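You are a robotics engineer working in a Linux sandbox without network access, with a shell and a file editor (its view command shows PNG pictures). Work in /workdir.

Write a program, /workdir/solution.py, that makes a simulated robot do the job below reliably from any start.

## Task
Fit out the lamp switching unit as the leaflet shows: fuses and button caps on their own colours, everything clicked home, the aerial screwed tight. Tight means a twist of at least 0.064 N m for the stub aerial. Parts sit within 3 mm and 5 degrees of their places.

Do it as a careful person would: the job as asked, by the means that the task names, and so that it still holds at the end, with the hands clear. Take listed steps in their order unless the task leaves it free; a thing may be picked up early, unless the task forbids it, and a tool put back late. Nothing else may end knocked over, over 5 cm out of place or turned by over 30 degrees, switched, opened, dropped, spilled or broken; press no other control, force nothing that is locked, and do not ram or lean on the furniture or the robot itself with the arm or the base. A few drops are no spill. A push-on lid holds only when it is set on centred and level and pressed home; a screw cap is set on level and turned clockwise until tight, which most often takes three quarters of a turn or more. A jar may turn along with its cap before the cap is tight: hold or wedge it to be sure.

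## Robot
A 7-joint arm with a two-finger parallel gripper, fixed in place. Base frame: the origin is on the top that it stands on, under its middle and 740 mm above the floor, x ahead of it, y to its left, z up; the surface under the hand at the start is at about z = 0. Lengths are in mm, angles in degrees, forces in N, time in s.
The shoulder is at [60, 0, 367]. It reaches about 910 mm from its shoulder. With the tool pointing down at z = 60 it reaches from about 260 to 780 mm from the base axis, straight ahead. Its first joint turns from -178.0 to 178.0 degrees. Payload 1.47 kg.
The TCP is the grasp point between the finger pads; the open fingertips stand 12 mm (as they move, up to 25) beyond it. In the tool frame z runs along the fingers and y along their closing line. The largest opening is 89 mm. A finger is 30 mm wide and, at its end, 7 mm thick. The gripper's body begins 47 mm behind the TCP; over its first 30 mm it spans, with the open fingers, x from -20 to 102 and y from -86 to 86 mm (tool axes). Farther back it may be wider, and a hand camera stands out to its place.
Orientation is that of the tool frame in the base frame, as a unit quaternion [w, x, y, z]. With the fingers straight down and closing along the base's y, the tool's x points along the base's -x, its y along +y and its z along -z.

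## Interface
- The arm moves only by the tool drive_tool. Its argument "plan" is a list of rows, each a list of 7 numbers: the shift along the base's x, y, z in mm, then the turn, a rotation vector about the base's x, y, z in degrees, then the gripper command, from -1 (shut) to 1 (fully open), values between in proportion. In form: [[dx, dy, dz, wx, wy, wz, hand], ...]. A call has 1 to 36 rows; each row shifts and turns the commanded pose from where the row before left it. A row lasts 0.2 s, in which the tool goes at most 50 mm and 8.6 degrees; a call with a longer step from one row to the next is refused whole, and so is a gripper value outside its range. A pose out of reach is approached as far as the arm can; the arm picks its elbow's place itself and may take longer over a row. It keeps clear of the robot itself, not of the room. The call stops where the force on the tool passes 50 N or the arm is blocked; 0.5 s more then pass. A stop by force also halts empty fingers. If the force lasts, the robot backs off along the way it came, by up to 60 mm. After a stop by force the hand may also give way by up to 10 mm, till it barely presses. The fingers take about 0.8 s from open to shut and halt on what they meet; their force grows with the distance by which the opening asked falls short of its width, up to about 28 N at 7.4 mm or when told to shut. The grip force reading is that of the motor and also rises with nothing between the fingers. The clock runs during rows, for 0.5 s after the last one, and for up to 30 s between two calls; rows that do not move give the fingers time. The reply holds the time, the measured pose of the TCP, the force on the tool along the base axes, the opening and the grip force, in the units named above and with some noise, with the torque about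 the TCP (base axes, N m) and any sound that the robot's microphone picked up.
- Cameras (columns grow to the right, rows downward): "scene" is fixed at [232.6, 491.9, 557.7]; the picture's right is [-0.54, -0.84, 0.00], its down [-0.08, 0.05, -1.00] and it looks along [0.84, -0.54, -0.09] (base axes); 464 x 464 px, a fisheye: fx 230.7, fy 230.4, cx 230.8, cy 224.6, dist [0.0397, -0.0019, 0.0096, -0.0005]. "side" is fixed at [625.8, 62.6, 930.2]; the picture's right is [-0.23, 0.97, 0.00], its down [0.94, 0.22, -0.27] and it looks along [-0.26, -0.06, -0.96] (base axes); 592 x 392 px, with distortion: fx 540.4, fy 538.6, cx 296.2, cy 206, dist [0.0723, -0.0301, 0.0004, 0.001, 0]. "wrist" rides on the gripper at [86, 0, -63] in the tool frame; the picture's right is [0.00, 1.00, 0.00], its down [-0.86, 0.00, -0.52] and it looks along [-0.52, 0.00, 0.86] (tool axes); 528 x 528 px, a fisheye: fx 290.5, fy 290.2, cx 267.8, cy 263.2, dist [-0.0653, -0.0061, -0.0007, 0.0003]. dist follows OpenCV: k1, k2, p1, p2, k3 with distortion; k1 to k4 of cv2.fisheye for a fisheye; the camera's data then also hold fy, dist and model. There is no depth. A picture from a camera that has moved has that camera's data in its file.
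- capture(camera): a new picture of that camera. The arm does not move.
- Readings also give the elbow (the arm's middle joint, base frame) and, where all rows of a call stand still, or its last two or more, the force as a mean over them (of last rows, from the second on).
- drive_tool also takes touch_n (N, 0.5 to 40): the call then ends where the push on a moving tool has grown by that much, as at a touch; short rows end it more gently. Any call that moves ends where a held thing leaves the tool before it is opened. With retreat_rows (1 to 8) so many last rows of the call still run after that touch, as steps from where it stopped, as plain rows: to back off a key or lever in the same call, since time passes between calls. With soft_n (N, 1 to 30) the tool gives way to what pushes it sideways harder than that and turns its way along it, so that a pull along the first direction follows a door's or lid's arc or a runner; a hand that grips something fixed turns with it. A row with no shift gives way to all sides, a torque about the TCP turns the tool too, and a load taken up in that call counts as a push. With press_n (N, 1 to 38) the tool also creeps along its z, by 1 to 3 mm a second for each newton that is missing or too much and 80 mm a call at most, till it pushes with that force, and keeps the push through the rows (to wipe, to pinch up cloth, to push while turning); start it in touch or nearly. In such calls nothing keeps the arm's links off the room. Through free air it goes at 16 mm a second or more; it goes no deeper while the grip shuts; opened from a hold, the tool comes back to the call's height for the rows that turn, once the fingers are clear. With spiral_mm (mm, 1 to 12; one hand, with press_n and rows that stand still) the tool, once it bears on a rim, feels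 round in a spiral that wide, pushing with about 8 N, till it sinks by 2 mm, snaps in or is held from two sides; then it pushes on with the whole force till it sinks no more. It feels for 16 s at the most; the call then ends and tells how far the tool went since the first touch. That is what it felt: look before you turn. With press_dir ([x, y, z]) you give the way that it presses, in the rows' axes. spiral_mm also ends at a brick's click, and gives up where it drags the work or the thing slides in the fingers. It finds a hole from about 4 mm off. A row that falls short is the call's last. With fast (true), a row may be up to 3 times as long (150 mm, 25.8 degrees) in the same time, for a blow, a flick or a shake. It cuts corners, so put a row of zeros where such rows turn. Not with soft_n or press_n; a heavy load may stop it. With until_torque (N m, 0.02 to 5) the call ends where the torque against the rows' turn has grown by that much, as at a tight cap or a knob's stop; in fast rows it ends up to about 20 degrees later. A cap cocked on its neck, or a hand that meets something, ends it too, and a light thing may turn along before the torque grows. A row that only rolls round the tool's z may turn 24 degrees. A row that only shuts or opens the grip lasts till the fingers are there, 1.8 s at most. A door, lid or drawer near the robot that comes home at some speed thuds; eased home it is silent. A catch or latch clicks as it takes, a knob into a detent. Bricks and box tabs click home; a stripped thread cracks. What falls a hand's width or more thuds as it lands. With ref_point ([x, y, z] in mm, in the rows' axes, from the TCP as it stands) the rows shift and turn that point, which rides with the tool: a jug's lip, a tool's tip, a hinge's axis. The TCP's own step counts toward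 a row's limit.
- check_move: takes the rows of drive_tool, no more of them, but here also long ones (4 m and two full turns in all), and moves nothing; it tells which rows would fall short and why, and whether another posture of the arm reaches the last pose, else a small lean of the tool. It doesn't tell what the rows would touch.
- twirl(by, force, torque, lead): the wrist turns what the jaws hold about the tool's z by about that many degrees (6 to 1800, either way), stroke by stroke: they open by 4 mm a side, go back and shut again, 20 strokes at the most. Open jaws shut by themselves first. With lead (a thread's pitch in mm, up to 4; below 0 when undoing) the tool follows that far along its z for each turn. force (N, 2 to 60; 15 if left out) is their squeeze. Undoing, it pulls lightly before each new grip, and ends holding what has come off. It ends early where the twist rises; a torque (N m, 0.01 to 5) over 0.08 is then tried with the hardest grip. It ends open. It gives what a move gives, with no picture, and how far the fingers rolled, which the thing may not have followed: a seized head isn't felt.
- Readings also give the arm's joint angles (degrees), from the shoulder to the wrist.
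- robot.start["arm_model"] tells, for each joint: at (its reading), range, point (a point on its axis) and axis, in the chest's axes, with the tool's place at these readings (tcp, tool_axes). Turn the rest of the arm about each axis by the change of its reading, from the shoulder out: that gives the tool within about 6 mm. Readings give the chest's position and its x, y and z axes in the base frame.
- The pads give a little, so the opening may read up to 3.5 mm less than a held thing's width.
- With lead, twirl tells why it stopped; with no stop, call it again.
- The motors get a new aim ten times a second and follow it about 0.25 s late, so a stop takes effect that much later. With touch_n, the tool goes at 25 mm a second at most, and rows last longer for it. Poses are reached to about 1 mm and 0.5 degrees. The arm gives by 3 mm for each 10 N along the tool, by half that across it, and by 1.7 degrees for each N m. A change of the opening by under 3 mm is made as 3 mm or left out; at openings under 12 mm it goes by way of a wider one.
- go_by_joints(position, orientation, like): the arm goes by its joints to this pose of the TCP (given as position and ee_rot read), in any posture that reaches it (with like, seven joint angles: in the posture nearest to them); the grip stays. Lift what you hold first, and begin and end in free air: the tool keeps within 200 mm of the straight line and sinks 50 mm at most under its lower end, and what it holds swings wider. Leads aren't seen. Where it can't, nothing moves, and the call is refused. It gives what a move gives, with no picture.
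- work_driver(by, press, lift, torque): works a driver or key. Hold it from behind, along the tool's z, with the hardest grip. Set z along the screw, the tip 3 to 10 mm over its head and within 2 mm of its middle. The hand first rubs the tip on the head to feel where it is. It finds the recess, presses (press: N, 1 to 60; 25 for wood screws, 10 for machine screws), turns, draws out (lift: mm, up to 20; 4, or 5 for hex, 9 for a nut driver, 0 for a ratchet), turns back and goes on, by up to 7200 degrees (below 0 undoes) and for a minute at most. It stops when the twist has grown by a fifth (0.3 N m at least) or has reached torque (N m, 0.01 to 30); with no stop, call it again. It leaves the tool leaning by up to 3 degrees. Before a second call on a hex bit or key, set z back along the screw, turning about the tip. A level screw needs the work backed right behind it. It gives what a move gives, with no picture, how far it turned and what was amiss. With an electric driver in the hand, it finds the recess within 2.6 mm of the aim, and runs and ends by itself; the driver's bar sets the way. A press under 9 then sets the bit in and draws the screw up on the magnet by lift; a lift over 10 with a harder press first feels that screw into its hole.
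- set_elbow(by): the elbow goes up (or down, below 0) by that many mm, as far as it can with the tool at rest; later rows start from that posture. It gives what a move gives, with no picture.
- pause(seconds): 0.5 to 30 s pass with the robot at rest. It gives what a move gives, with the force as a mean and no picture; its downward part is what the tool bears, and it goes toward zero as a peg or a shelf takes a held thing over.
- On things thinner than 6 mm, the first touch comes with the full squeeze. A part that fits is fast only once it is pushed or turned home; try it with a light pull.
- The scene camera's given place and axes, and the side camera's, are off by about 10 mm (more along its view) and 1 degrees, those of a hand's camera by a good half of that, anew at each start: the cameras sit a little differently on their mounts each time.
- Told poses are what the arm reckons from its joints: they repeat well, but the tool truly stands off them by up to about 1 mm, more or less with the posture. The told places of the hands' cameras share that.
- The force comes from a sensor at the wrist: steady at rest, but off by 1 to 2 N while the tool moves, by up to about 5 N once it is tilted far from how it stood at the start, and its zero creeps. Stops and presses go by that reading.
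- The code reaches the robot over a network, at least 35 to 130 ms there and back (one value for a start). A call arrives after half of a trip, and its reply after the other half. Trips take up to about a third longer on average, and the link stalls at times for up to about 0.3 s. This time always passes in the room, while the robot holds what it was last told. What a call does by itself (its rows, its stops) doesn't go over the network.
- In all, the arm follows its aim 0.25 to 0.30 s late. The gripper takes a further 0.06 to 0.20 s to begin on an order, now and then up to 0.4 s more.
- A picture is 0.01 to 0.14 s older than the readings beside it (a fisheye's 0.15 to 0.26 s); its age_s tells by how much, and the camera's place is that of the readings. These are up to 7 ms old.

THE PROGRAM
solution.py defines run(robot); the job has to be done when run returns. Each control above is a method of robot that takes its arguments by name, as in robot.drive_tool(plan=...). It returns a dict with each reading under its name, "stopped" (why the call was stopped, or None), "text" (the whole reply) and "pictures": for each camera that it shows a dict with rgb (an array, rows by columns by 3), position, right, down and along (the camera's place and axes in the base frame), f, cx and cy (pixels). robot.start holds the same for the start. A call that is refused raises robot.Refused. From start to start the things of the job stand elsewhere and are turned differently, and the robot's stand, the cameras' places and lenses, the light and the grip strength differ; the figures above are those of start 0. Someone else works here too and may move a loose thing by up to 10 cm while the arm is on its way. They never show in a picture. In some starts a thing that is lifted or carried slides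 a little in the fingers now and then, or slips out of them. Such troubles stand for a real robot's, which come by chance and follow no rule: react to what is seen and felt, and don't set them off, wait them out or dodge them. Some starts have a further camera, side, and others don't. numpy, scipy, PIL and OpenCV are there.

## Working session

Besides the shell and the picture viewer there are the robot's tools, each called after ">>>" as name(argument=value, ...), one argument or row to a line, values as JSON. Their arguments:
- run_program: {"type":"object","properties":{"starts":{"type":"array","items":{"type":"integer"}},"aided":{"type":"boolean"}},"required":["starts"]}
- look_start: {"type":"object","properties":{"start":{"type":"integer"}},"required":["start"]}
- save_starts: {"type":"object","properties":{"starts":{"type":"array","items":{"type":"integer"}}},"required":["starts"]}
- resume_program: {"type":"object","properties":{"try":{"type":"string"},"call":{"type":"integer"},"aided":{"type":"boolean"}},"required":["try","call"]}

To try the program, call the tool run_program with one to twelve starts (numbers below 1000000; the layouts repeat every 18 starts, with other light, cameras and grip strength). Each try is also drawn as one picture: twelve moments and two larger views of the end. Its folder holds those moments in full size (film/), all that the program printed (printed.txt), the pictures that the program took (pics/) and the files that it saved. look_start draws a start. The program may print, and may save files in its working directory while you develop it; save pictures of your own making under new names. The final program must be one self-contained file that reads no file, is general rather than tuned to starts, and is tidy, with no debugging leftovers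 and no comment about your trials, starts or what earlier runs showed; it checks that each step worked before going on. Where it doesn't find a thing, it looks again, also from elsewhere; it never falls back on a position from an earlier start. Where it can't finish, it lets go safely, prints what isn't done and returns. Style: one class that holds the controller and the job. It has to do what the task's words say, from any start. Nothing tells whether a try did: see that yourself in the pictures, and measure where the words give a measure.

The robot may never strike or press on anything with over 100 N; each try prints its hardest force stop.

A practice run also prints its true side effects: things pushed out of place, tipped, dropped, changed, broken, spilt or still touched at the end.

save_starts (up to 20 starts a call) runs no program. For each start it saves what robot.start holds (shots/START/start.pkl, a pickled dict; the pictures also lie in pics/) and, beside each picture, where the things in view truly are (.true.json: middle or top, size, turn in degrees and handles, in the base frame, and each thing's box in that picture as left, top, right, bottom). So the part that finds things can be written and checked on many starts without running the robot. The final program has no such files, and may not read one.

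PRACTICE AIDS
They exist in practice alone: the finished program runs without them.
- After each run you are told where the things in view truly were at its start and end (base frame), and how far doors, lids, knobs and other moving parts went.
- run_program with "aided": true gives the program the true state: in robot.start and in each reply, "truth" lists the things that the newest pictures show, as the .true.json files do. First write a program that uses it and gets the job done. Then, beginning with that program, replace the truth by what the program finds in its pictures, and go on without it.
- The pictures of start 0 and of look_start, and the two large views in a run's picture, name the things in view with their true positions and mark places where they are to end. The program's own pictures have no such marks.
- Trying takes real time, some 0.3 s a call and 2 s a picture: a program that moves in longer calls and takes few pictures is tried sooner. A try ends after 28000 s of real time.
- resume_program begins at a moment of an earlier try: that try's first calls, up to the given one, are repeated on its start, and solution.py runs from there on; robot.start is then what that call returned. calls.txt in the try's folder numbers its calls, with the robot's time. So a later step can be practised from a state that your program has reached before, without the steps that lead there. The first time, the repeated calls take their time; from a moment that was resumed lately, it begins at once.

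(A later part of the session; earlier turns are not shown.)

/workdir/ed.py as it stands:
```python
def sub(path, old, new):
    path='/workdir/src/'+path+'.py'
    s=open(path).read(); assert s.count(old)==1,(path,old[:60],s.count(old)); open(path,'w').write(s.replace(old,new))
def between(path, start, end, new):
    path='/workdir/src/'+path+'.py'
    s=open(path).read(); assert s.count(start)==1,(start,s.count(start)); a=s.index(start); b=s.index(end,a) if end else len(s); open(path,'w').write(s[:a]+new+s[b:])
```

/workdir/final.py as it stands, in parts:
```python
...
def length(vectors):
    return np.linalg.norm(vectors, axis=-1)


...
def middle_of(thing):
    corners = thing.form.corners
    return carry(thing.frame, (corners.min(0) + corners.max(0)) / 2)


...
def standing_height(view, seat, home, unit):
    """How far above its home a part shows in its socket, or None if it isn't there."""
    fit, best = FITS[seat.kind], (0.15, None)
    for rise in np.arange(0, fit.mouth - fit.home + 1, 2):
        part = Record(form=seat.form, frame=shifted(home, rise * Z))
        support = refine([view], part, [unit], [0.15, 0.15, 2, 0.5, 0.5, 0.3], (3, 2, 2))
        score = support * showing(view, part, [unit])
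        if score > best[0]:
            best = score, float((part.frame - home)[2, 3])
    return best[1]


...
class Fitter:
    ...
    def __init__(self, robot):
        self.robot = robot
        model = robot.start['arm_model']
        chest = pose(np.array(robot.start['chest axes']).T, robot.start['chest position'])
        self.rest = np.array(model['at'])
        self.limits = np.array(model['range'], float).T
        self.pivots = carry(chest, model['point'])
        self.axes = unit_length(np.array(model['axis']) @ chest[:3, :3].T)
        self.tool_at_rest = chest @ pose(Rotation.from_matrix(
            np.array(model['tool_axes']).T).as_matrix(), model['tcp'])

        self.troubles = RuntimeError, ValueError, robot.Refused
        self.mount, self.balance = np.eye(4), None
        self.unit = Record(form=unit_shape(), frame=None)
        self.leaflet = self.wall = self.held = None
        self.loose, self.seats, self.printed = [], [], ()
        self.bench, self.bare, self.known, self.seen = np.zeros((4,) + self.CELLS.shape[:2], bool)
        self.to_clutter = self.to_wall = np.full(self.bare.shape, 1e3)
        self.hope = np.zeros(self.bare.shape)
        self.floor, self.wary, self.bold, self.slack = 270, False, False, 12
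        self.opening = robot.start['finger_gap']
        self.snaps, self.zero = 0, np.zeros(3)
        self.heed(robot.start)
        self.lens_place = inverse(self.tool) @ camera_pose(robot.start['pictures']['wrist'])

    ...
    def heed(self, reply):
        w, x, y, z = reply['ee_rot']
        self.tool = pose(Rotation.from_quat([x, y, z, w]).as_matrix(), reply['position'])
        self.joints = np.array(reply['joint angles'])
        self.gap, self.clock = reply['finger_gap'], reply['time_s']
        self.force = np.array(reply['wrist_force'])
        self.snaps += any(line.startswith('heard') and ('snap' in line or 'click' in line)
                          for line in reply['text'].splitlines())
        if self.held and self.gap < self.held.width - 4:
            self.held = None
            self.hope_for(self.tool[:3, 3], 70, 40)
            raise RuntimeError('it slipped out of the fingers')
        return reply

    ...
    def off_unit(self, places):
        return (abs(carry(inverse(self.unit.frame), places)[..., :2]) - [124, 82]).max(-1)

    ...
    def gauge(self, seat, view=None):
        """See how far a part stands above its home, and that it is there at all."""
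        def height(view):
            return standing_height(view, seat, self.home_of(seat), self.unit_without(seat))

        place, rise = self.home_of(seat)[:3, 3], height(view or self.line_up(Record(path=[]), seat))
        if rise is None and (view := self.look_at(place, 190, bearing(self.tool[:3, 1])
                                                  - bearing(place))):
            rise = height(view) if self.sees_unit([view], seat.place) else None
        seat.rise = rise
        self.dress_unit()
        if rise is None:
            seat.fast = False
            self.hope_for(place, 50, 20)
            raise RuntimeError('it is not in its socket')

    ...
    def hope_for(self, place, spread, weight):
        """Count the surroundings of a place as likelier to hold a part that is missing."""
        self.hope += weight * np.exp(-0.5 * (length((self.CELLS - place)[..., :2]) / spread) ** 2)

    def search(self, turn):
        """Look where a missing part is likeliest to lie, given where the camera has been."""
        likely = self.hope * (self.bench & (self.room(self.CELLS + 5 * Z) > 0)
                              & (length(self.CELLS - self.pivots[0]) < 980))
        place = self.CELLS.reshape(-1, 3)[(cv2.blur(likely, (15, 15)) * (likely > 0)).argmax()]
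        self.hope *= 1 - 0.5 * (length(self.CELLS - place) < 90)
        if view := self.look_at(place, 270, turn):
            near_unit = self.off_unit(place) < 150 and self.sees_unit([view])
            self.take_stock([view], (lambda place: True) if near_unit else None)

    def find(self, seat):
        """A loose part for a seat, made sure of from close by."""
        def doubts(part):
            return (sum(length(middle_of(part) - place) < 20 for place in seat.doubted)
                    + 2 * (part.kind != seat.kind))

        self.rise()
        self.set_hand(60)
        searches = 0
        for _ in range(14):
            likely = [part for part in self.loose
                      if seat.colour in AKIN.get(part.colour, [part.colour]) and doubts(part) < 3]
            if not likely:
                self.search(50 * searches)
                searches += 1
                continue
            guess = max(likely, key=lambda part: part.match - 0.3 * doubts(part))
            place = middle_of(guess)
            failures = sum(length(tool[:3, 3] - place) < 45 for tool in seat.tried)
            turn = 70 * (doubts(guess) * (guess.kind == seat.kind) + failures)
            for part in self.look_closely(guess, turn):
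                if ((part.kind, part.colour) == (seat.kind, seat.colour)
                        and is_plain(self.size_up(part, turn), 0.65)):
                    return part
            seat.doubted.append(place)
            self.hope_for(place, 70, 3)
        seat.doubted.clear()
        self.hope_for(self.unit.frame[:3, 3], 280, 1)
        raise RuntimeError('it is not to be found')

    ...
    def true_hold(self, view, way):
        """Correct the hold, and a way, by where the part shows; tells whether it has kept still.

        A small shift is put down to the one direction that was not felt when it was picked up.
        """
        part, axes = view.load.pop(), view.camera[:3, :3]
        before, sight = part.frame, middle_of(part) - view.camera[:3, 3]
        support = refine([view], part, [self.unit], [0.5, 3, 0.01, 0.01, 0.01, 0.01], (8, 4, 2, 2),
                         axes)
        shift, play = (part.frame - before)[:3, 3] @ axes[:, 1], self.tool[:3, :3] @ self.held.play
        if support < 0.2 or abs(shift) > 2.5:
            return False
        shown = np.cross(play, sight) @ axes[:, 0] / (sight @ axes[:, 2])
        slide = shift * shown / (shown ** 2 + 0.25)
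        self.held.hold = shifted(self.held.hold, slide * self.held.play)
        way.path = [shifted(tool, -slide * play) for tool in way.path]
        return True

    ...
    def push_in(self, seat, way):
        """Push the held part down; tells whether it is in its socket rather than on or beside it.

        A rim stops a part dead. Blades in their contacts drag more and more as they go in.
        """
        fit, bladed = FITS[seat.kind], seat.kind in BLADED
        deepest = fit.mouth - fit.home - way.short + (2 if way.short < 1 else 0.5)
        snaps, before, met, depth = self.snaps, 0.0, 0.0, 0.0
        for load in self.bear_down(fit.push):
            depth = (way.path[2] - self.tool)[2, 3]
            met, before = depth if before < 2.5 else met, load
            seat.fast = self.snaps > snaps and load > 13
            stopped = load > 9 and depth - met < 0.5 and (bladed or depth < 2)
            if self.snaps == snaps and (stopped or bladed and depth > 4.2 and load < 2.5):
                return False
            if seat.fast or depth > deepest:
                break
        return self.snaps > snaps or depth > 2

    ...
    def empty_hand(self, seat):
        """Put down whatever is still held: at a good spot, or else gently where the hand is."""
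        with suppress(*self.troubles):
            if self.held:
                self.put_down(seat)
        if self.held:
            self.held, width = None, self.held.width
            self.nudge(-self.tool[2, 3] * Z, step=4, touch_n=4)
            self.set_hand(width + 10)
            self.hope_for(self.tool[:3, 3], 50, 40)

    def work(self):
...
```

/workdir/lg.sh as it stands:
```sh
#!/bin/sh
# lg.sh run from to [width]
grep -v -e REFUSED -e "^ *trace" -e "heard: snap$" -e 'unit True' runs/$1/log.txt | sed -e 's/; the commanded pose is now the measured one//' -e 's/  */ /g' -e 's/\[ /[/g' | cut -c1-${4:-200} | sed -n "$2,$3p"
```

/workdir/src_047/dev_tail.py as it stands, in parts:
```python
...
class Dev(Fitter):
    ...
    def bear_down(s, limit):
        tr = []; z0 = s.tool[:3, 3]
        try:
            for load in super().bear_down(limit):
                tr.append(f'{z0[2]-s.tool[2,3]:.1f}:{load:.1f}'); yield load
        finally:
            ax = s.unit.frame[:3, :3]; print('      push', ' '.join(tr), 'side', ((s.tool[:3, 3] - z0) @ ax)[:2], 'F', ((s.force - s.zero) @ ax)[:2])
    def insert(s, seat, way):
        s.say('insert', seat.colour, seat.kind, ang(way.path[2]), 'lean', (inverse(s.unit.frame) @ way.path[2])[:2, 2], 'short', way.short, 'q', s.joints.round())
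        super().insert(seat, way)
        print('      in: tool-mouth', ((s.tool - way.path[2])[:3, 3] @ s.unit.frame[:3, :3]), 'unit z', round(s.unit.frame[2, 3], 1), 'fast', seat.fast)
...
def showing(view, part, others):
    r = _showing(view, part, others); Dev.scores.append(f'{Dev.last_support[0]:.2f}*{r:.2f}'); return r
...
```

```bash
cd /workdir && cat > /tmp/e1.py <<'EOF'
import sys; sys.path.insert(0,'/workdir')
from ed import *
sub('d_find','''        score = support * showing(view, part, [unit])
        if score > best[0]:
            best = score, float((part.frame - home)[2, 3])
''','''        score, height = support * showing(view, part, [unit]), float((part.frame - home)[2, 3])
        if score > best[0] and height > -3:
            best = score, height
''')
sub('f_job','if support < 0.2 or abs(shift) > 2.5:','if support < 0.1 or abs(shift) > 2.5:')
sub('f_job','''        snaps, before, met, depth = self.snaps, 0.0, 0.0, 0.0
        for load in self.bear_down(fit.push):
''','''        snaps, start, before, met, depth = self.snaps, self.tool, 0.0, 0.0, 0.0
        for load in self.bear_down(fit.push):
            if self.snaps == snaps and length((self.tool - start)[:2, 3]) > 3.5:
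                self.held.chances = 0
                raise RuntimeError('it tips over in the fingers')
''')
sub('f_job','''        A rim stops a part dead. Blades in their contacts drag more and more as they go in.
''','''        A rim stops a part dead, or tips it and so leads the hand aside. Blades in their contacts
        drag more and more as they go in.
''')
sub('f_job','''            self.hope_for(self.tool[:3, 3], 70, 40)
''','''            self.lose(self.tool[:3, 3])
''')
sub('f_job','''            self.hope_for(place, 50, 20)
            raise RuntimeError('it is not in its socket')''','''            self.lose(place)
            raise RuntimeError('it is not in its socket')''')
sub('f_job','''            self.hope_for(self.tool[:3, 3], 50, 40)
''','''            self.lose(self.tool[:3, 3])
''')
sub('f_job','''    def search(self, turn):
        """Look where a missing part is likeliest to lie, given where the camera has been."""
''','''    def lose(self, place):
        """Note that a part was lost near a place; it is sought first, as it may be in the way."""
        self.hope_for(place, 65, 40)
        self.astray = True

    def search(self, turn):
        """Look where a missing part is likeliest to lie, given where the camera has been."""
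        self.astray = False
''')
sub('f_job','''            if not likely:
                self.search''','''            if self.astray or not likely:
                self.search''')
sub('f_job','''            guess = max(likely, key=lambda part: part.match - 0.3 * doubts(part))
''','''            guess = max(likely, key=lambda part: part.match - 0.3 * doubts(part)
                        + 0.5 * (self.off_unit(middle_of(part)) < 0))
''')
sub('f_job','''        self.hope = np.zeros(self.bare.shape)
''','''        self.hope, self.astray = np.zeros(self.bare.shape), False
''')
EOF
python /tmp/e1.py && ./build.sh src/dev_tail.py && awk 'length>100' src/[a-f]_*.py; grep -n "slipped" runs/04[67]_*/log.txt | head -20; for s in 144 149; do n=$(./lg.sh 047_start$s 1 999 | grep -n "slipped" | head -1 | cut -d: -f1); ./lg.sh 047_start$s $((n-3)) $((n+8)) 200; echo; done
```

```text
runs/046_start126/log.txt:28:red fuse: it slipped out of the fingers
runs/046_start126/log.txt:170:red radio: it slipped out of the fingers
runs/046_start126/log.txt:187:red radio: it slipped out of the fingers
runs/047_start144/log.txt:51:yellow fuse: it slipped out of the fingers
runs/047_start149/log.txt:116:blue relay: it slipped out of the fingers
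 gap 18.8 hold-planned [0. 0.1 -0. ] [0.1 -0. 0.2]
 #211 go_by_joints stopped: the held thing left the tool
 #211 POSTURE [-71.2 54.5 1.8 86.9 40. 85.9 -150.2] [-49.1 36.1 0.9 109.1 27.6 73.2 -73.4] [-64.7 45. 1.8 99.1 38.3 75.5 -135.2]
yellow fuse: it slipped out of the fingers
 pic32 stock: blurel[304.7 127.3 10.5] up[0. 1. 0.] m0.48 s0.96 | oracap[247.7 199.3 6.5] up[0. -0. 1.] m0.62 s0.96
 pic33 stock: blurel[559.1 -146.8 10.5] up[0. 1. -0.] m0.48 s0.81 | braaer[500.8 -253.3 6. ] up[-0. 1. -0.1] m0.52 s0.70
 pic34 stock: blurel[557.5 -148.9 10.5] up[0. 1. 0.] m0.47 s0.79 | braaer[500.2 -255.3 6. ] up[0. 1. -0.1] m0.60 s0.86 | yelfus[370.7 -338.4 2.6] up[0. 1. 0.] m0.54 s0.63 | redrad[663.2 -150.4 6. ] up
#224 t368/435 search pic34 [400. -354. 169.] h-42 t0
 pic35 stock: whicap[376.9 -337.7 10. ] up[0. 1. 0.] m0.37 s0.32
 pic36 stock: braaer[501.5 -254. 6. ] up[-0. 1. -0.1] m0.65 s0.75 | blurel[560.1 -148.7 10.5] up[0. 1. 0.] m0.42 s0.21 | yelfus[372.5 -337.8 2.6] up[0. 1. -0.] m0.62 s0.72 | blurel[237.4 -34.1 10.5] u
#228 t374/445 search pic36 [392. -314. 170.] h7 t0
 pic37 stock: yelfus[373.5 -337.5 2.6] up[-0. 1. 0.] m0.63 s0.86

#453 t669/876 pick pic62 blurel[186. 6.8 10.5] up[-0. 1. -0.] m0.47 s0.69 CARRY tot2.4 [190. 5. 29.] h-27 t-36 gap40 q [-5. 5. -7. 162. 12. 49. 4.]
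 gap 27.9 hold-planned [0. 0. 0.] [-0.5 0. -0.5]
 #467 go_by_joints heard: thud | stopped: the held thing left the tool
blue relay: it slipped out of the fingers
 pic64 stock: blurel[275.2 -214.4 10.5] up[0. 1. 0.] m0.49 s0.67 | blurel[270.8 -102.5 17.5] up[-0. -0. -1.] m0.21 s0.36
#474 t704/916 FOUND blurel[275.6 -214.2 10.5] up[0. 1. 0.] m0.48 s0.79 []
#478 t709/922 pick pic66 blurel[275.6 -215.4 10.5] up[0. 1. 0.] m0.40 s0.85 direct tot6.1 [279. -237. 29.] h99 t53 gap40 q [-83. 46. 25. 106. 1. 82. -157.]
 gap 27.9 hold-planned [-0. -0.1 0. ] [-0.3 0. -0. ]
 inhand sup0.37 shift [0.1 -2.2] True mid [267.1 -308.7 40.9] moved [-0. -0. -1.8] []
#495 t738/953 insert blue relay [248. -309. 57.] h-180 t-37 lean [0. 0.6] short 0 q [-68. 21. -3. 147. 93. 36. 20.]
 push 1.3:0.1 2.3:1.4 3.3:2.6 4.0:3.9 4.2:5.4 4.6:6.8 4.7:7.2 5.5:9.2 5.8:10.1 6.5:12.7 7.0:15.2 7.1:15.8 10.0:10.1 10.2:12.7 10.3:15.7 side [0.6 -1.1] F [-1.1 -1.7]
 in: tool-mouth [0. -0.4 -6.8] unit z -0.2 fast True
```

>>> run_program(
  starts=[153,154,155,156,157,158,159,160,161,162],
)

```text
start 153: the program ran to its end; ended at 1413 s after 871 calls; force stops 0; side effects: none; picture: runs/048_start153/film.png
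truly, at the start (base frame, mm): lamp switching unit middle [529.0, -240.0, 11.0], turned -45.0 degrees; relay middle [471.0, -44.0, 11.0], turned -151.0 degrees; relay middle [417.0, -89.0, 11.0], turned -35.0 degrees; relay middle [274.0, -21.0, 11.0], turned -5.0 degrees; purple fuse middle [499.0, -484.0, 3.0], turned 5.0 degrees; red fuse middle [711.0, -408.0, 6.0], turned 11.0 degrees; yellow fuse middle [621.0, -140.0, 3.0], turned -53.0 degrees; blue button cap middle [312.0, -131.0, 7.0], turned -141.0 degrees; white button cap middle [406.0, -346.0, 7.0], turned -4.0 degrees; orange button cap middle [282.0, 69.0, 7.0], turned -148.0 degrees; radio board middle [576.0, -552.0, 6.0], turned -97.0 degrees; stub aerial middle [784.0, -352.0, 6.0], turned -70.0 degrees; leaflet middle [783.0, -103.0, 133.0], turned -47.0 degrees
truly, at the end (base frame, mm): lamp switching unit middle [529.0, -240.0, 11.0], turned -45.0 degrees; relay middle [535.0, -201.0, 26.0], turned 135.0 degrees; relay middle [493.0, -160.0, 26.0], turned -45.0 degrees; relay middle [576.0, -241.0, 26.0], turned -45.0 degrees; purple fuse middle [465.0, -189.0, 18.0], turned 135.0 degrees; red fuse middle [506.0, -230.0, 18.0], turned 135.0 degrees; yellow fuse middle [547.0, -271.0, 18.0], turned 135.0 degrees; blue button cap middle [439.0, -215.0, 21.0], turned -137.0 degrees; white button cap middle [481.0, -256.0, 21.0], turned 4.0 degrees; orange button cap middle [522.0, -296.0, 21.0], turned 176.0 degrees; radio board middle [574.0, -320.0, 14.0], turned -45.0 degrees; stub aerial middle [624.0, -270.0, 41.0], turned -116.0 degrees; leaflet middle [783.0, -103.0, 133.0], turned -47.0 degrees
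truly, parts that move: bench meter range knob turns from 0 (shut) to 180 (open) degrees: 0 at the start, 0 to 0 on the way, 0 at the end
blue relay: the fingers met something
#871 t1413/1869 END [('f', 0.5), ('f', 0.1), ('f', 0.2), ('c', 0.3), ('c', 0.2), ('c', 0.2), ('r', 0.8), ('r', -0.7), ('r', 0.7), ('r', 0.1), ('a', 2.1)] MB 537 cpu 105

start 154: the program ran to its end; ended at 2611 s after 1679 calls; force stops 0; side effects: sw button back on the floor; picture: runs/048_start154/film.png
truly, at the start (base frame, mm): lamp switching unit middle [470.0, -166.0, 11.0], turned -45.0 degrees; relay middle [217.0, 100.0, 11.0], turned -27.0 degrees; relay middle [390.0, 51.0, 11.0], turned -151.0 degrees; relay middle [314.0, 75.0, 11.0], turned 139.0 degrees; purple fuse middle [493.0, -340.0, 3.0], turned -137.0 degrees; red fuse middle [643.0, -177.0, 3.0], turned 64.0 degrees; yellow fuse middle [734.0, -269.0, 3.0], turned 20.0 degrees; blue button cap middle [332.0, -47.0, 7.0], turned 41.0 degrees; white button cap middle [267.0, -66.0, 7.0], turned 127.0 degrees; orange button cap middle [304.0, -153.0, 7.0], turned -125.0 degrees; radio board middle [555.0, -470.0, 6.0], turned 89.0 degrees; stub aerial middle [654.0, -272.0, 6.0], turned -157.0 degrees; leaflet middle [673.0, -3.0, 133.0], turned -48.0 degrees
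truly, at the end (base frame, mm): lamp switching unit middle [470.0, -166.0, 11.0], turned -45.0 degrees; relay middle [217.0, 100.0, 11.0], turned -27.0 degrees; relay middle [390.0, 51.0, 11.0], turned -151.0 degrees; relay middle [314.0, 75.0, 11.0], turned 139.0 degrees; purple fuse middle [406.0, -115.0, 18.0], turned 135.0 degrees; red fuse middle [447.0, -156.0, 18.0], turned 135.0 degrees; yellow fuse middle [488.0, -197.0, 17.0], turned 135.0 degrees; blue button cap middle [394.0, -901.0, -733.0], turned 40.0 degrees; white button cap middle [267.0, -66.0, 7.0], turned 127.0 degrees; orange button cap middle [304.0, -153.0, 7.0], turned -125.0 degrees; radio board middle [555.0, -470.0, 6.0], turned 89.0 degrees; stub aerial middle [654.0, -272.0, 6.0], turned -157.0 degrees; leaflet middle [673.0, -3.0, 133.0], turned -48.0 degrees
truly, parts that move: bench meter range knob turns from 0 (shut) to 180 (open) degrees: 0 at the start, 0 to 0 on the way, 0 at the end
blue cap: it slipped out of the fingers
blue cap: it is not to be found
blue cap: it is not to be found
blue cap: it is not to be found
blue cap: it is not to be found
blue cap: it is not to be found
blue cap: it is not to be found
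blue cap: it is not to be found
blue cap: it is not to be found
blue cap: it is not to be found
blue cap: it is not to be found
blue cap: it is not to be found
blue cap: it is not to be found
blue cap: it is not to be found
blue cap: it is not to be found
blue cap: it is not to be found
blue cap: it is not to be found
blue cap: it is not to be found
blue cap: it is not to be found
blue cap: it is not to be found
blue cap: it is not to be found
blue cap: it is not to be found
blue cap: it is not to be found
blue cap: it is not to be found
blue cap: it is not to be found
blue cap: it is not to be found
blue cap: it is not to be found
blue cap: it is not to be found
blue cap: it is not to be found
#1679 t2610/2982 END [('f', 0.7), ('f', 0.5), ('f', 0.0), ('c', None), ('c', None), ('c', None), ('r', None), ('r', None), ('r', None), ('r', None), ('a', None)] MB 948 cpu 446

start 155: the program ran to its end; ended at 1338 s after 782 calls; force stops 0; side effects: none; picture: runs/048_start155/film.png
truly, at the start (base frame, mm): lamp switching unit middle [371.0, -153.0, 11.0], turned 46.0 degrees; relay middle [294.0, -47.0, 11.0], turned -58.0 degrees; relay middle [316.0, 14.0, 11.0], turned 29.0 degrees; relay middle [526.0, -46.0, 11.0], turned 77.0 degrees; purple fuse middle [600.0, -255.0, 3.0], turned 169.0 degrees; red fuse middle [762.0, -192.0, 3.0], turned -52.0 degrees; yellow fuse middle [491.0, -225.0, 3.0], turned -55.0 degrees; blue button cap middle [598.0, -120.0, 7.0], turned 40.0 degrees; white button cap middle [569.0, -158.0, 7.0], turned -89.0 degrees; orange button cap middle [305.0, 179.0, 7.0], turned 93.0 degrees; radio board middle [556.0, -431.0, 6.0], turned 23.0 degrees; stub aerial middle [518.0, -301.0, 6.0], turned -80.0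 degrees
truly, at the end (base frame, mm): lamp switching unit middle [370.0, -153.0, 11.0], turned 46.0 degrees; relay middle [290.0, -190.0, 26.0], turned -134.0 degrees; relay middle [330.0, -148.0, 26.0], turned -134.0 degrees; relay middle [370.0, -106.0, 26.0], turned -134.0 degrees; purple fuse middle [320.0, -218.0, 18.0], turned -134.0 degrees; red fuse middle [360.0, -176.0, 18.0], turned -134.0 degrees; yellow fuse middle [400.0, -134.0, 18.0], turned -134.0 degrees; blue button cap middle [346.0, -243.0, 21.0], turned 17.0 degrees; white button cap middle [386.0, -201.0, 21.0], turned -103.0 degrees; orange button cap middle [426.0, -159.0, 21.0], turned 50.0 degrees; radio board middle [449.0, -106.0, 14.0], turned 46.0 degrees; stub aerial middle [398.0, -58.0, 41.0], turned 105.0 degrees; leaflet middle [600.0, 109.0, 133.0], turned -44.0 degrees
truly, parts that move: bench meter range knob turns from 0 (shut) to 180 (open) degrees: 0 at the start, 0 to 0 on the way, 0 at the end
brass aerial: it slipped out of the fingers
#781 t1338/1685 END [('f', 0.6), ('f', 0.6), ('f', 0.5), ('c', 0.3), ('c', 0.2), ('c', 0.2), ('r', -0.0), ('r', -0.2), ('r', -0.5), ('r', 0.9), ('a', 1.7)] MB 506 cpu 100

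start 156: the program ran to its end; ended at 2543 s after 1646 calls; force stops 0; side effects: none; picture: runs/048_start156/film.png
truly, at the start (base frame, mm): lamp switching unit middle [354.0, -257.0, 11.0], turned -47.0 degrees; relay middle [218.0, -37.0, 11.0], turned 18.0 degrees; relay middle [161.0, -256.0, 11.0], turned 73.0 degrees; relay middle [296.0, -57.0, 11.0], turned -101.0 degrees; purple fuse middle [506.0, -498.0, 3.0], turned 110.0 degrees; red fuse middle [253.0, -327.0, 3.0], turned 7.0 degrees; yellow fuse middle [459.0, -560.0, 3.0], turned 49.0 degrees; blue button cap middle [446.0, -427.0, 7.0], turned 46.0 degrees; white button cap middle [252.0, 0.0, 7.0], turned -6.0 degrees; orange button cap middle [78.0, -336.0, 7.0], turned 124.0 degrees; radio board middle [187.0, -357.0, 6.0], turned -57.0 degrees; stub aerial middle [365.0, -551.0, 6.0], turned 53.0 degrees; leaflet middle [544.0, -103.0, 133.0], turned -48.0 degrees
truly, at the end (base frame, mm): lamp switching unit middle [354.0, -257.0, 11.0], turned -47.0 degrees; relay middle [400.0, -260.0, 26.0], turned 133.0 degrees; relay middle [321.0, -176.0, 26.0], turned 133.0 degrees; relay middle [361.0, -218.0, 26.0], turned 133.0 degrees; purple fuse middle [291.0, -204.0, 18.0], turned 134.0 degrees; red fuse middle [331.0, -246.0, 18.0], turned 133.0 degrees; yellow fuse middle [370.0, -288.0, 18.0], turned 133.0 degrees; blue button cap middle [265.0, -228.0, 21.0], turned 66.0 degrees; white button cap middle [305.0, -271.0, 21.0], turned -84.0 degrees; orange button cap middle [344.0, -313.0, 21.0], turned 163.0 degrees; radio board middle [387.0, -346.0, 17.0], turned 128.0 degrees; stub aerial middle [365.0, -551.0, 6.0], turned 53.0 degrees; leaflet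 middle [544.0, -103.0, 133.0], turned -48.0 degrees
truly, parts that move: bench meter range knob turns from 0 (shut) to 180 (open) degrees: 0 at the start, 0 to 0 on the way, 0 at the end
purple fuse: it slipped out of the fingers
blue relay: it lies too near something else
red radio: it slipped out of the fingers
red radio: it is not to be found
red radio: it is not to be found
red radio: it is not to be found
red radio: it is not to be found
red radio: it is not to be found
red radio: it is not to be found
red radio: it is not to be found
red radio: it is not to be found
red radio: it is not to be found
red radio: it is not to be found
red radio: it is not to be found
red radio: it is not to be found
red radio: it is not to be found
red radio: it is not to be found
#1645 t2543/2964 END [('f', 0.3), ('f', 0.2), ('f', 0.0), ('c', 0.2), ('c', -0.1), ('c', 0.1), ('r', -0.9), ('r', -0.5), ('r', 0.0), ('r', None), ('a', None)] MB 442 cpu 319

start 157: the program ran to its end; ended at 1332 s after 822 calls; force stops 0; side effects: none; picture: runs/048_start157/film.png
truly, at the start (base frame, mm): lamp switching unit middle [289.0, -340.0, 11.0], turned 72.0 degrees; relay middle [374.0, -142.0, 11.0], turned 51.0 degrees; relay middle [111.0, -195.0, 11.0], turned 56.0 degrees; relay middle [204.0, -137.0, 11.0], turned -34.0 degrees; purple fuse middle [472.0, -241.0, 3.0], turned 174.0 degrees; red fuse middle [569.0, -407.0, 6.0], turned -76.0 degrees; yellow fuse middle [633.0, -526.0, 3.0], turned 153.0 degrees; blue button cap middle [280.0, -22.0, 7.0], turned -38.0 degrees; white button cap middle [360.0, -84.0, 7.0], turned -32.0 degrees; orange button cap middle [286.0, -112.0, 7.0], turned 45.0 degrees; radio board middle [497.0, -475.0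, 6.0], turned 98.0 degrees; stub aerial middle [724.0, -257.0, 6.0], turned -117.0 degrees; leaflet middle [524.0, 10.0, 133.0], turned -59.0 degrees
truly, at the end (base frame, mm): lamp switching unit middle [288.0, -340.0, 11.0], turned 73.0 degrees; relay middle [250.0, -354.0, 26.0], turned -108.0 degrees; relay middle [267.0, -298.0, 26.0], turned -108.0 degrees; relay middle [233.0, -409.0, 26.0], turned -108.0 degrees; purple fuse middle [272.0, -421.0, 18.0], turned -108.0 degrees; red fuse middle [289.0, -366.0, 18.0], turned -107.0 degrees; yellow fuse middle [306.0, -310.0, 18.0], turned -108.0 degrees; blue button cap middle [306.0, -432.0, 21.0], turned -104.0 degrees; white button cap middle [324.0, -376.0, 21.0], turned -67.0 degrees; orange button cap middle [341.0, -321.0, 21.0], turned 15.0 degrees; radio board middle [337.0, -264.0, 14.0], turned 73.0 degrees; stub aerial middle [271.0, -243.0, 41.0], turned -47.0 degrees; leaflet middle [524.0, 10.0, 133.0], turned -59.0 degrees
truly, parts that move: bench meter range knob turns from 0 (shut) to 180 (open) degrees: 0 at the start, 0 to 0 on the way, 0 at the end
yellow fuse: the fingers did not close on it
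#820 t1332/1801 END [('f', 0.4), ('f', 0.3), ('f', 0.2), ('c', -0.3), ('c', -0.1), ('c', -0.1), ('r', 0.4), ('r', 0.1), ('r', 0.2), ('r', 0.1), ('a', 5.9)] MB 522 cpu 110

start 158: the program ran to its end; ended at 1249 s after 742 calls; force stops 0; side effects: none; picture: runs/048_start158/film.png
truly, at the start (base frame, mm): lamp switching unit middle [391.0, 194.0, 11.0], turned -137.0 degrees; relay middle [678.0, 324.0, 11.0], turned -116.0 degrees; relay middle [333.0, 437.0, 11.0], turned -83.0 degrees; relay middle [589.0, 257.0, 11.0], turned 95.0 degrees; purple fuse middle [202.0, 214.0, 3.0], turned 140.0 degrees; red fuse middle [153.0, 0.0, 3.0], turned -159.0 degrees; yellow fuse middle [364.0, -134.0, 3.0], turned -38.0 degrees; blue button cap middle [575.0, 355.0, 7.0], turned 50.0 degrees; white button cap middle [369.0, 377.0, 7.0], turned 43.0 degrees; orange button cap middle [664.0, 442.0, 7.0], turned 149.0 degrees; radio board middle [293.0, -25.0, 6.0], turned -51.0 degrees; stub aerial middle [397.0, 16.0, 6.0], turned 59.0 degrees
truly, at the end (base frame, mm): lamp switching unit middle [391.0, 193.0, 11.0], turned -137.0 degrees; relay middle [431.0, 186.0, 26.0], turned -137.0 degrees; relay middle [473.0, 226.0, 26.0], turned 44.0 degrees; relay middle [388.0, 146.0, 26.0], turned -137.0 degrees; purple fuse middle [445.0, 256.0, 18.0], turned 43.0 degrees; red fuse middle [403.0, 216.0, 18.0], turned 44.0 degrees; yellow fuse middle [360.0, 176.0, 18.0], turned 43.0 degrees; blue button cap middle [420.0, 282.0, 21.0], turned 43.0 degrees; white button cap middle [378.0, 242.0, 21.0], turned 26.0 degrees; orange button cap middle [336.0, 203.0, 21.0], turned 160.0 degrees; radio board middle [310.0, 151.0, 14.0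], turned -137.0 degrees; stub aerial middle [358.0, 100.0, 41.0], turned -13.0 degrees; leaflet middle [600.0, -1.0, 133.0], turned -126.0 degrees
truly, parts that move: bench meter range knob turns from 0 (shut) to 180 (open) degrees: 0 at the start, 0 to 0 on the way, 0 at the end; solder station heat knob turns from 0 (shut) to 270 (open) degrees: 0 at the start, 0 to 0 on the way, 0 at the end
blue relay: the fingers did not close on it
#742 t1249/1643 END [('f', 0.4), ('f', 0.2), ('f', 0.4), ('c', 0.1), ('c', 0.1), ('c', 0.3), ('r', -0.6), ('r', 0.6), ('r', 0.7), ('r', 0.0), ('a', 2.3)] MB 524 cpu 89

start 159: the program ran to its end; ended at 1316 s after 788 calls; force stops 0; side effects: none; picture: runs/048_start159/film.png
truly, at the start (base frame, mm): lamp switching unit middle [402.0, -197.0, 11.0], turned 104.0 degrees; relay middle [196.0, 106.0, 11.0], turned 57.0 degrees; relay middle [377.0, 167.0, 11.0], turned -98.0 degrees; relay middle [358.0, 33.0, 11.0], turned -140.0 degrees; purple fuse middle [596.0, -378.0, 3.0], turned -179.0 degrees; red fuse middle [575.0, -480.0, 3.0], turned 90.0 degrees; yellow fuse middle [646.0, -514.0, 3.0], turned 146.0 degrees; blue button cap middle [288.0, 66.0, 7.0], turned -130.0 degrees; white button cap middle [188.0, 30.0, 7.0], turned -103.0 degrees; orange button cap middle [264.0, 100.0, 7.0], turned -93.0 degrees; radio board middle [464.0, -462.0, 6.0], turned -11.0 degrees; stub aerial middle [671.0, -254.0, 6.0], turned -146.0 degrees; leaflet middle [672.0, 18.0, 133.0], turned -54.0 degrees
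truly, at the end (base frame, mm): lamp switching unit middle [402.0, -197.0, 11.0], turned 104.0 degrees; relay middle [363.0, -172.0, 26.0], turned -76.0 degrees; relay middle [391.0, -284.0, 26.0], turned -76.0 degrees; relay middle [377.0, -228.0, 26.0], turned -76.0 degrees; purple fuse middle [430.0, -274.0, 18.0], turned -76.0 degrees; red fuse middle [416.0, -218.0, 18.0], turned -75.0 degrees; yellow fuse middle [403.0, -162.0, 18.0], turned -76.0 degrees; blue button cap middle [465.0, -266.0, 21.0], turned -173.0 degrees; white button cap middle [451.0, -210.0, 21.0], turned -133.0 degrees; orange button cap middle [438.0, -153.0, 21.0], turned -140.0 degrees; radio board middle [405.0, -106.0, 14.0], turned 104.0 degrees; stub aerial middle [337.0, -122.0, 41.0], turned 13.0 degrees; leaflet middle [672.0, 18.0, 133.0], turned -54.0 degrees
truly, parts that move: bench meter range knob turns from 0 (shut) to 180 (open) degrees: 0 at the start, 0 to 0 on the way, 0 at the end
purple fuse: the fingers did not close on it
yellow fuse: it slipped out of the fingers
#787 t1316/1722 END [('f', 0.3), ('f', 0.4), ('f', 0.1), ('c', -0.1), ('c', -0.2), ('c', -0.3), ('r', 0.1), ('r', -0.2), ('r', -0.1), ('r', -0.2), ('a', 1.5)] MB 505 cpu 95

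start 160: the program ran to its end; ended at 1629 s after 1021 calls; force stops 0; side effects: none; picture: runs/048_start160/film.png
truly, at the start (base frame, mm): lamp switching unit middle [506.0, -272.0, 11.0], turned -45.0 degrees; relay middle [410.0, -116.0, 11.0], turned -16.0 degrees; relay middle [441.0, 44.0, 11.0], turned 44.0 degrees; relay middle [379.0, -350.0, 11.0], turned -32.0 degrees; purple fuse middle [491.0, -542.0, 3.0], turned 105.0 degrees; red fuse middle [635.0, -446.0, 3.0], turned -170.0 degrees; yellow fuse middle [490.0, -476.0, 3.0], turned -59.0 degrees; blue button cap middle [323.0, -2.0, 7.0], turned 45.0 degrees; white button cap middle [362.0, -417.0, 7.0], turned 139.0 degrees; orange button cap middle [260.0, -40.0, 7.0], turned 119.0 degrees; radio board middle [520.0, -612.0, 6.0], turned -1.0 degrees; stub aerial middle [564.0, -453.0, 6.0], turned 79.0 degrees; leaflet middle [685.0, -120.0, 133.0], turned -44.0 degrees
truly, at the end (base frame, mm): lamp switching unit middle [507.0, -273.0, 11.0], turned -45.0 degrees; relay middle [512.0, -233.0, 26.0], turned -45.0 degrees; relay middle [471.0, -192.0, 26.0], turned 135.0 degrees; relay middle [553.0, -274.0, 26.0], turned 135.0 degrees; purple fuse middle [442.0, -221.0, 18.0], turned 135.0 degrees; red fuse middle [483.0, -262.0, 18.0], turned -45.0 degrees; yellow fuse middle [524.0, -303.0, 18.0], turned 135.0 degrees; blue button cap middle [417.0, -247.0, 21.0], turned -1.0 degrees; white button cap middle [458.0, -288.0, 21.0], turned 163.0 degrees; orange button cap middle [499.0, -329.0, 21.0], turned 94.0 degrees; radio board middle [551.0, -353.0, 14.0], turned -45.0 degrees; stub aerial middle [601.0, -303.0, 41.0], turned -114.0 degrees;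 leaflet middle [685.0, -120.0, 133.0], turned -44.0 degrees
truly, parts that move: bench meter range knob turns from 0 (shut) to 180 (open) degrees: 0 at the start, 0 to 0 on the way, 0 at the end
blue relay: it slipped out of the fingers
red radio: the hand was held up on its way
red radio: the hand was held up on its way
red radio: the hand was held up on its way
red radio: it slipped out of the fingers
#1020 t1629/2174 END [('f', 0.6), ('f', 0.4), ('f', 0.2), ('c', 0.1), ('c', 0.0), ('c', -0.2), ('r', 0.6), ('r', 0.0), ('r', -1.1), ('r', 0.0), ('a', 1.5)] MB 520 cpu 118

start 161: the program ran to its end; ended at 1251 s after 738 calls; force stops 0; side effects: none; picture: runs/048_start161/film.png
truly, at the start (base frame, mm): lamp switching unit middle [472.0, -314.0, 11.0], turned 55.0 degrees; relay middle [497.0, -43.0, 11.0], turned 34.0 degrees; relay middle [394.0, -150.0, 11.0], turned 21.0 degrees; relay middle [421.0, 30.0, 11.0], turned 160.0 degrees; purple fuse middle [760.0, -439.0, 3.0], turned 88.0 degrees; red fuse middle [649.0, -459.0, 3.0], turned 41.0 degrees; yellow fuse middle [645.0, -366.0, 3.0], turned 164.0 degrees; blue button cap middle [279.0, -133.0, 7.0], turned -19.0 degrees; white button cap middle [430.0, -91.0, 7.0], turned -33.0 degrees; orange button cap middle [358.0, 134.0, 7.0], turned -44.0 degrees; radio board middle [603.0, -157.0, 6.0], turned -99.0 degrees; stub aerial middle [671.0, -199.0, 6.0], turned 38.0 degrees
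truly, at the end (base frame, mm): lamp switching unit middle [471.0, -315.0, 11.0], turned 55.0 degrees; relay middle [464.0, -269.0, 26.0], turned -125.0 degrees; relay middle [398.0, -364.0, 26.0], turned -124.0 degrees; relay middle [431.0, -316.0, 26.0], turned -125.0 degrees; purple fuse middle [432.0, -387.0, 18.0], turned -124.0 degrees; red fuse middle [465.0, -340.0, 18.0], turned -126.0 degrees; yellow fuse middle [498.0, -292.0, 18.0], turned -124.0 degrees; blue button cap middle [462.0, -408.0, 21.0], turned -43.0 degrees; white button cap middle [495.0, -360.0, 21.0], turned -64.0 degrees; orange button cap middle [527.0, -312.0, 21.0], turned -93.0 degrees; radio board middle [542.0, -256.0, 14.0], turned 56.0 degrees; stub aerial middle [484.0, -217.0, 41.0], turned -29.0 degrees; leaflet middle [757.0, 15.0, 133.0], turned -31.0 degrees
truly, parts that move: bench meter range knob turns from 0 (shut) to 180 (open) degrees: 0 at the start, 0 to 0 on the way, 0 at the end
#735 t1251/1618 END [('f', 0.0), ('f', 0.5), ('f', -0.0), ('c', -0.0), ('c', 0.1), ('c', 0.0), ('r', 0.4), ('r', 0.1), ('r', -0.1), ('r', 0.6), ('a', 2.2)] MB 504 cpu 82

start 162: the program ran to its end; ended at 1271 s after 750 calls; force stops 0; side effects: none; picture: runs/048_start162/film.png
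truly, at the start (base frame, mm): lamp switching unit middle [313.0, -137.0, 11.0], turned 47.0 degrees; relay middle [238.0, -35.0, 11.0], turned -134.0 degrees; relay middle [305.0, 128.0, 11.0], turned 78.0 degrees; relay middle [560.0, -147.0, 11.0], turned -13.0 degrees; purple fuse middle [510.0, -110.0, 3.0], turned -44.0 degrees; red fuse middle [564.0, -232.0, 3.0], turned 79.0 degrees; yellow fuse middle [504.0, -33.0, 3.0], turned 89.0 degrees; blue button cap middle [384.0, 75.0, 7.0], turned 19.0 degrees; orange button cap middle [248.0, 200.0, 7.0], turned -37.0 degrees; radio board middle [665.0, -148.0, 6.0], turned -42.0 degrees; stub aerial middle [502.0, -254.0, 6.0], turned -106.0 degrees; leaflet middle [649.0, 115.0, 133.0], turned -57.0 degrees
truly, at the end (base frame, mm): lamp switching unit middle [273.0, -220.0, 11.0], turned 47.0 degrees; relay middle [273.0, -174.0, 26.0], turned -133.0 degrees; relay middle [233.0, -216.0, 26.0], turned -134.0 degrees; relay middle [194.0, -259.0, 26.0], turned -133.0 degrees; purple fuse middle [224.0, -286.0, 18.0], turned -135.0 degrees; red fuse middle [263.0, -244.0, 18.0], turned -133.0 degrees; yellow fuse middle [303.0, -201.0, 18.0], turned -133.0 degrees; blue button cap middle [250.0, -311.0, 21.0], turned -46.0 degrees; white button cap middle [290.0, -268.0, 21.0], turned -78.0 degrees; orange button cap middle [329.0, -226.0, 21.0], turned -102.0 degrees; radio board middle [351.0, -173.0, 14.0], turned 47.0 degrees; stub aerial middle [300.0, -125.0, 41.0], turned -31.0 degrees; leaflet middle [649.0, 115.0, 133.0], turned -57.0 degrees
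purple fuse: the unit is not where it was
orange cap: it slipped out of the fingers
#750 t1271/1608 END [('f', 0.8), ('f', 0.3), ('f', 0.3), ('c', 0.1), ('c', 0.0), ('c', -0.0), ('r', 0.4), ('r', -0.3), ('r', -0.4), ('r', 0.4), ('a', 1.7)] MB 504 cpu 96
```

```bash
cd /workdir; n=$(./lg.sh 048_start154 1 999 | grep -n "slipped" | head -1 | cut -d: -f1); ./lg.sh 048_start154 $((n-6)) $((n+6)) 220; echo; n=$(./lg.sh 048_start156 1 999 | grep -n "radio: it slipped" | head -1 | cut -d: -f1); ./lg.sh 048_start156 $((n-8)) $((n+22)) 220; echo;  n=$(./lg.sh 048_start160 1 999 | grep -n "radio: the hand was held" | head -1 | cut -d: -f1); ./lg.sh 048_start160 $((n-8)) $((n+30)) 200
```

```text
#280 t446/555 gauge pic35 yellow fuse rise 0.0 fast True ['0.79*0.43', '0.78*0.43', '0.50*0.43', '0.27*0.25', '0.26*0.24', '0.25*0.24'] []
 pic36 stock: blurel[388.6 51.7 10.5] up[0. 1. -0.] m0.53 s0.86 | blucap[338.1 -47.3 10. ] up[-0. 1. -0.] m0.61 s0.54 | whicap[265. -65.1 6.5] up[0. -0. 1.] m0.64 s0.73 | oracap[303.2 -152.4 6.5] up[0. -0. 1.] m0.47 s0.9
#287 t457/567 FOUND blucap[332.3 -46.5 6.5] up[-0. 0. -1.] m0.62 s0.70 []
#290 t466/580 pick pic38 blucap[331.8 -46.8 6.5] up[-0. 0. -1.] m0.55 s0.66 CARRY tot4.8 [345. -41. 29.] h25 t-36 gap32 q [3. 23. -0. 132. -15. 60. -11.]
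 gap 19.6 hold-planned [0. 0.1 0. ] [-0.6 -0. 0.1]
 #304 go_by_joints heard: thud | stopped: the held thing left the tool
blue cap: it slipped out of the fingers
 #305 go_by_joints heard: thud
 pic40 stock: redrad[554.4 -469.3 6. ] up[0. -0. 1.] m0.44 s0.96 | braaer[652.8 -272.4 6. ] up[0. 1. -0.1] m0.54 s0.83 | whicap[954.6 -299.5 6.5] up[0. -0. 1.] m0.64 s0.88
#310 t500/616 search pic40 [604. -376. 176.] h-32 t20
 pic41 stock: blurel[389. 50.3 10.5] up[-0. 1. 0.] m0.50 s0.86 | blurel[313.8 75.3 10.5] up[-0. 1. 0.] m0.25 s0.80
 pic42 stock: blurel[214.8 99.8 10.5] up[-0. 1. -0.] m0.43 s0.95 | blurel[312.4 75.4 10.5] up[-0. 1. 0.] m0.18 s0.49
 pic43 stock: blurel[388.5 50.3 10.5] up[-0. 1. 0.] m0.58 s0.60 | blurel[313.5 74.9 10.5] up[-0. 1. 0.] m0.49 s0.70 | blurel[216.2 100.7 10.5] up[0. 1. -0.] m0.40 s0.98

 push 1.5:-0.1 3.0:-0.3 4.3:-0.3 4.3:2.6 5.0:5.1 5.4:6.8 5.5:7.1 6.0:9.1 6.5:9.9 6.8:11.0 7.4:13.4 7.6:13.9 9.8:10.0 10.5:10.9 10.7:13.7 side [0.3 -1.4] F [0.1 0.4]
 in: tool-mouth [0.3 -2.4 -7.2] unit z -0.1 fast True
#699 t1019/1372 gauge pic76 blue relay rise 0.0 fast True ['0.78*0.55', '0.77*0.54', '0.77*0.53', '0.26*0.42', '0.24*0.35'] []
 pic77 stock: redrad[186.4 -356.8 6. ] up[0. -0. 1.] m0.46 s0.82
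#703 t1024/1379 FOUND redrad[186.4 -356.8 6. ] up[0. -0. 1.] m0.46 s0.82 []
#706 t1028/1384 pick pic78 redrad[186.5 -356.9 6. ] up[0. 0. 1.] m0.47 s0.80 direct tot1.8 [186. -357. 27.] h-56 t0 gap52 q [-71. 14. 1. 148. -0. 18. -14.]
 gap 40.0 hold-planned [-0. 0.2 -0. ] [-0.9 -0. 1. ]
 #721 drive_tool stopped in row 2: the held thing left the tool
red radio: it slipped out of the fingers
 pic81 stock: braaer[365.5 -550.2 6. ] up[0. 1. -0.1] m0.47 s0.80
#727 t1058/1418 search pic81 [441. -375. 168.] h-40 t-0
 pic82 stock: braaer[365.5 -549.4 6. ] up[-0. 1. -0.1] m0.38 s0.88
#729 t1061/1422 search pic82 [432. -289. 168.] h12 t0
 pic83 stock: braaer[363.8 -549.1 6. ] up[0. 1. -0.1] m0.48 s1.00
#731 t1064/1427 search pic83 [376. -366. 176.] h57 t20
 pic84 stock: braaer[363.7 -548.3 6. ] up[0. 1. -0.1] m0.36 s0.76
#733 t1066/1431 search pic84 [297. -278. 168.] h103 t-0
 pic85 stock: 
#736 t1070/1437 search pic85 [492. -297. 177.] h110 t20
 pic86 stock: braaer[364.6 -550.1 6. ] up[-0. 1. -0.1] m0.47 s0.76
#738 t1077/1445 search pic86 [416. -297. 176.] h-146 t20
 pic87 stock: 
#743 t1085/1454 search pic87 [-133. -197. 168.] h-173 t0
 pic88 stock: 
#748 t1094/1462 search pic88 [675. -342. 226.] h30 t50
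 pic89 stock: 
#754 t1108/1480 search pic89 [334. 158. 328.] h-3 t50
 pic90 stock: 
#763 t1122/1493 search pic90 [670. -142. 358.] h53 t35
 pic91 stock: braaer[364.2 -548.6 6. ] up[-0. 1. -0.1] m0.38 s0.80
#766 t1126/1498 search pic91 [307. -266. 169.] h94 t-0

#667 t992/1300 FOUND redrad[519.5 -610.7 6. ] up[0. -0. 1.] m0.52 s0.98 []
#671 t999/1307 pick pic73 redrad[519.8 -611.2 6. ] up[0. -0. 1.] m0.53 s0.96 direct tot6.6 [517. -611. 29.] h-1 t30 gap52 q [-60. 67. -0. 58. 37. 45. -84.]
 gap 40.0 hold-planned [0. -0.2 -0. ] [-0.3 -0. -0.5]
 inhand sup0.71 shift [0.6 -0.8] True mid [549.2 -352.2 27.9] moved [0.5 -0.5 0. ] []
#688 t1027/1334 insert red radio [547. -349. 42.] h-45 t30 lean [0.5 -0. ] short 0 q [-29. 47. 3. 114. 47. -15. -32.]
 push 0.1:5.6 0.1:6.6 0.2:8.7 0.2:9.9 side [-0.1 -0. ] F [-3.2 -0.9]
 push 0.1:5.3 0.1:7.3 0.2:7.8 0.2:9.3 side [-0.1 -0.1] F [-2.9 -1.6]
 push 0.1:2.6 0.1:5.0 0.1:6.9 0.2:8.0 0.2:9.7 side [0.1 0.1] F [-1.2 0.2]
red radio: the hand was held up on its way
 inhand sup0.75 shift [0.6 0.2] True mid [549.2 -354.2 26.8] moved [-0.1 0.1 -0. ] []
#755 t1127/1506 insert red radio [547. -351. 42.] h-45 t30 lean [0.5 -0. ] short 0 q [-29. 47. 3. 114. 48. -15. -32.]
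 push 0.0:-1.7 0.1:0.2 0.1:3.8 0.1:5.7 0.1:7.1 0.1:8.8 0.2:10.0 side [0.4 0.1] F [-2.8 0.3]
 push 0.0:-4.7 0.0:-2.9 0.0:-2.3 0.0:0.4 0.0:0.4 0.0:4.1 0.0:4.9 0.1:6.7 0.1:7.4 0.1:8.3 0.1:10.3 side [-0.6 0. ] F [-4.9 -0. ]
red radio: the hand was held up on its way
 inhand sup0.62 shift [0.4 -0.4] True mid [548.4 -352.1 26.3] moved [0.2 -0.2 -0. ] []
#812 t1209/1648 insert red radio [547. -350. 42.] h-45 t30 lean [0.5 0. ] short 0 q [-29. 46. 2. 115. 42. -14. -26.]
 push 0.0:0.0 0.1:3.7 0.1:5.5 0.1:6.8 0.2:8.5 0.2:7.0 0.5:9.6 side [0.4 -0.1] F [-1.8 -0.1]
red radio: the hand was held up on its way
#846 t1264/1741 put down redrad[290. -330. 6.] up[0. 0. 1.] m1.00 s1.00
 pic84 stock: redrad[289.4 -328.8 6. ] up[0. 0. 1.] m0.52 s0.98
#849 t1268/1745 FOUND redrad[289.4 -328.8 6. ] up[0. 0. 1.] m0.52 s0.98 []
#853 t1273/1750 pick pic85 redrad[289.3 -329.2 6. ] up[0. 0. 1.] m0.46 s0.85 direct tot2.1 [289. -329. 27.] h-58 t0 gap52 q [-55. 17. 0. 143. 1. 20. 4.]
 gap 40.0 hold-planned [0. 0. -0.] [1. -0. 0.7]
 #865 go_by_joints stopped: the held thing left the tool
red radio: it slipped out of the fingers
 pic87 stock: redrad[422. -365.9 6. ] up[0. 0. 1.] m0.45 s1.00 | braaer[563. -452.6 6. ] up[-0. 1. -0.1] m0.58 s0.76
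#870 t1299/1774 search pic87 [415. -355. 176.] h-40 t20
 pic88 stock: redrad[422.1 -365.5 6. ] up[0. 0. 1.] m0.46 s0.88
#872 t1301/1777 FOUND redrad[422.1 -365.5 6. ] up[0. 0. 1.] m0.46 s0.88 []
#875 t1305/1782 pick pic89 redrad[422.9 -365.5 6. ] up[0. 0. 1.] m0.45 s0.87 direct tot1.5 [423. -366. 27.] h-50 t0 gap52 q [-43. 31. -3. 118. 3. 31. 3.]
 gap 40.0 hold-planned [0. 0. -0.] [-0.1 0. -0.1]
 inhand sup0.70 shift [0.5 -0.2] True mid [549.7 -352.8 27. ] moved [0.1 -0.1 -0. ] []
#891 t1328/1806 insert red radio [551. -353. 41.] h-45 t-0 lean [-0. 0.] short 0 q [-35. 50. -1. 92. 2. 38. 8.]
 push 1.4:0.1 1.8:1.7 1.9:4.6 1.9:5.2 1.9:7.0 1.9:8.1 2.1:9.9 2.1:11.1 2.1:12.5 2.1:14.2 2.2:15.6 2.2:16.6 2.8:17.0 side [-0.1 0.2] F [-1.8 0.4]
 in: tool-mouth [0.1 0. -5.2] unit z -0.6 fast True
#920 t1365/1864 gauge pic92 red radio rise 0.0 fast True ['0.87*0.75', '0.87*0.75', '0.87*0.75', '0.88*0.75'] []
 pic93 stock: braaer[562.8 -450.6 6. ] up[0. 1. -0.1] m0.57 s0.66
#927 t1374/1874 FOUND braaer[563.7 -451. 6. ] up[0. 1. -0.1] m0.54 s0.63 []
#930 t1379/1880 pick pic95 braaer[564. -452.2 6. ] up[-0. 1. -0.1] m0.58 s0.77 CARRY tot1.6 [564. -450. 26.] h79 t0 gap25 q [-43. 58. 2. 68. -2. 54. -120.]
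```

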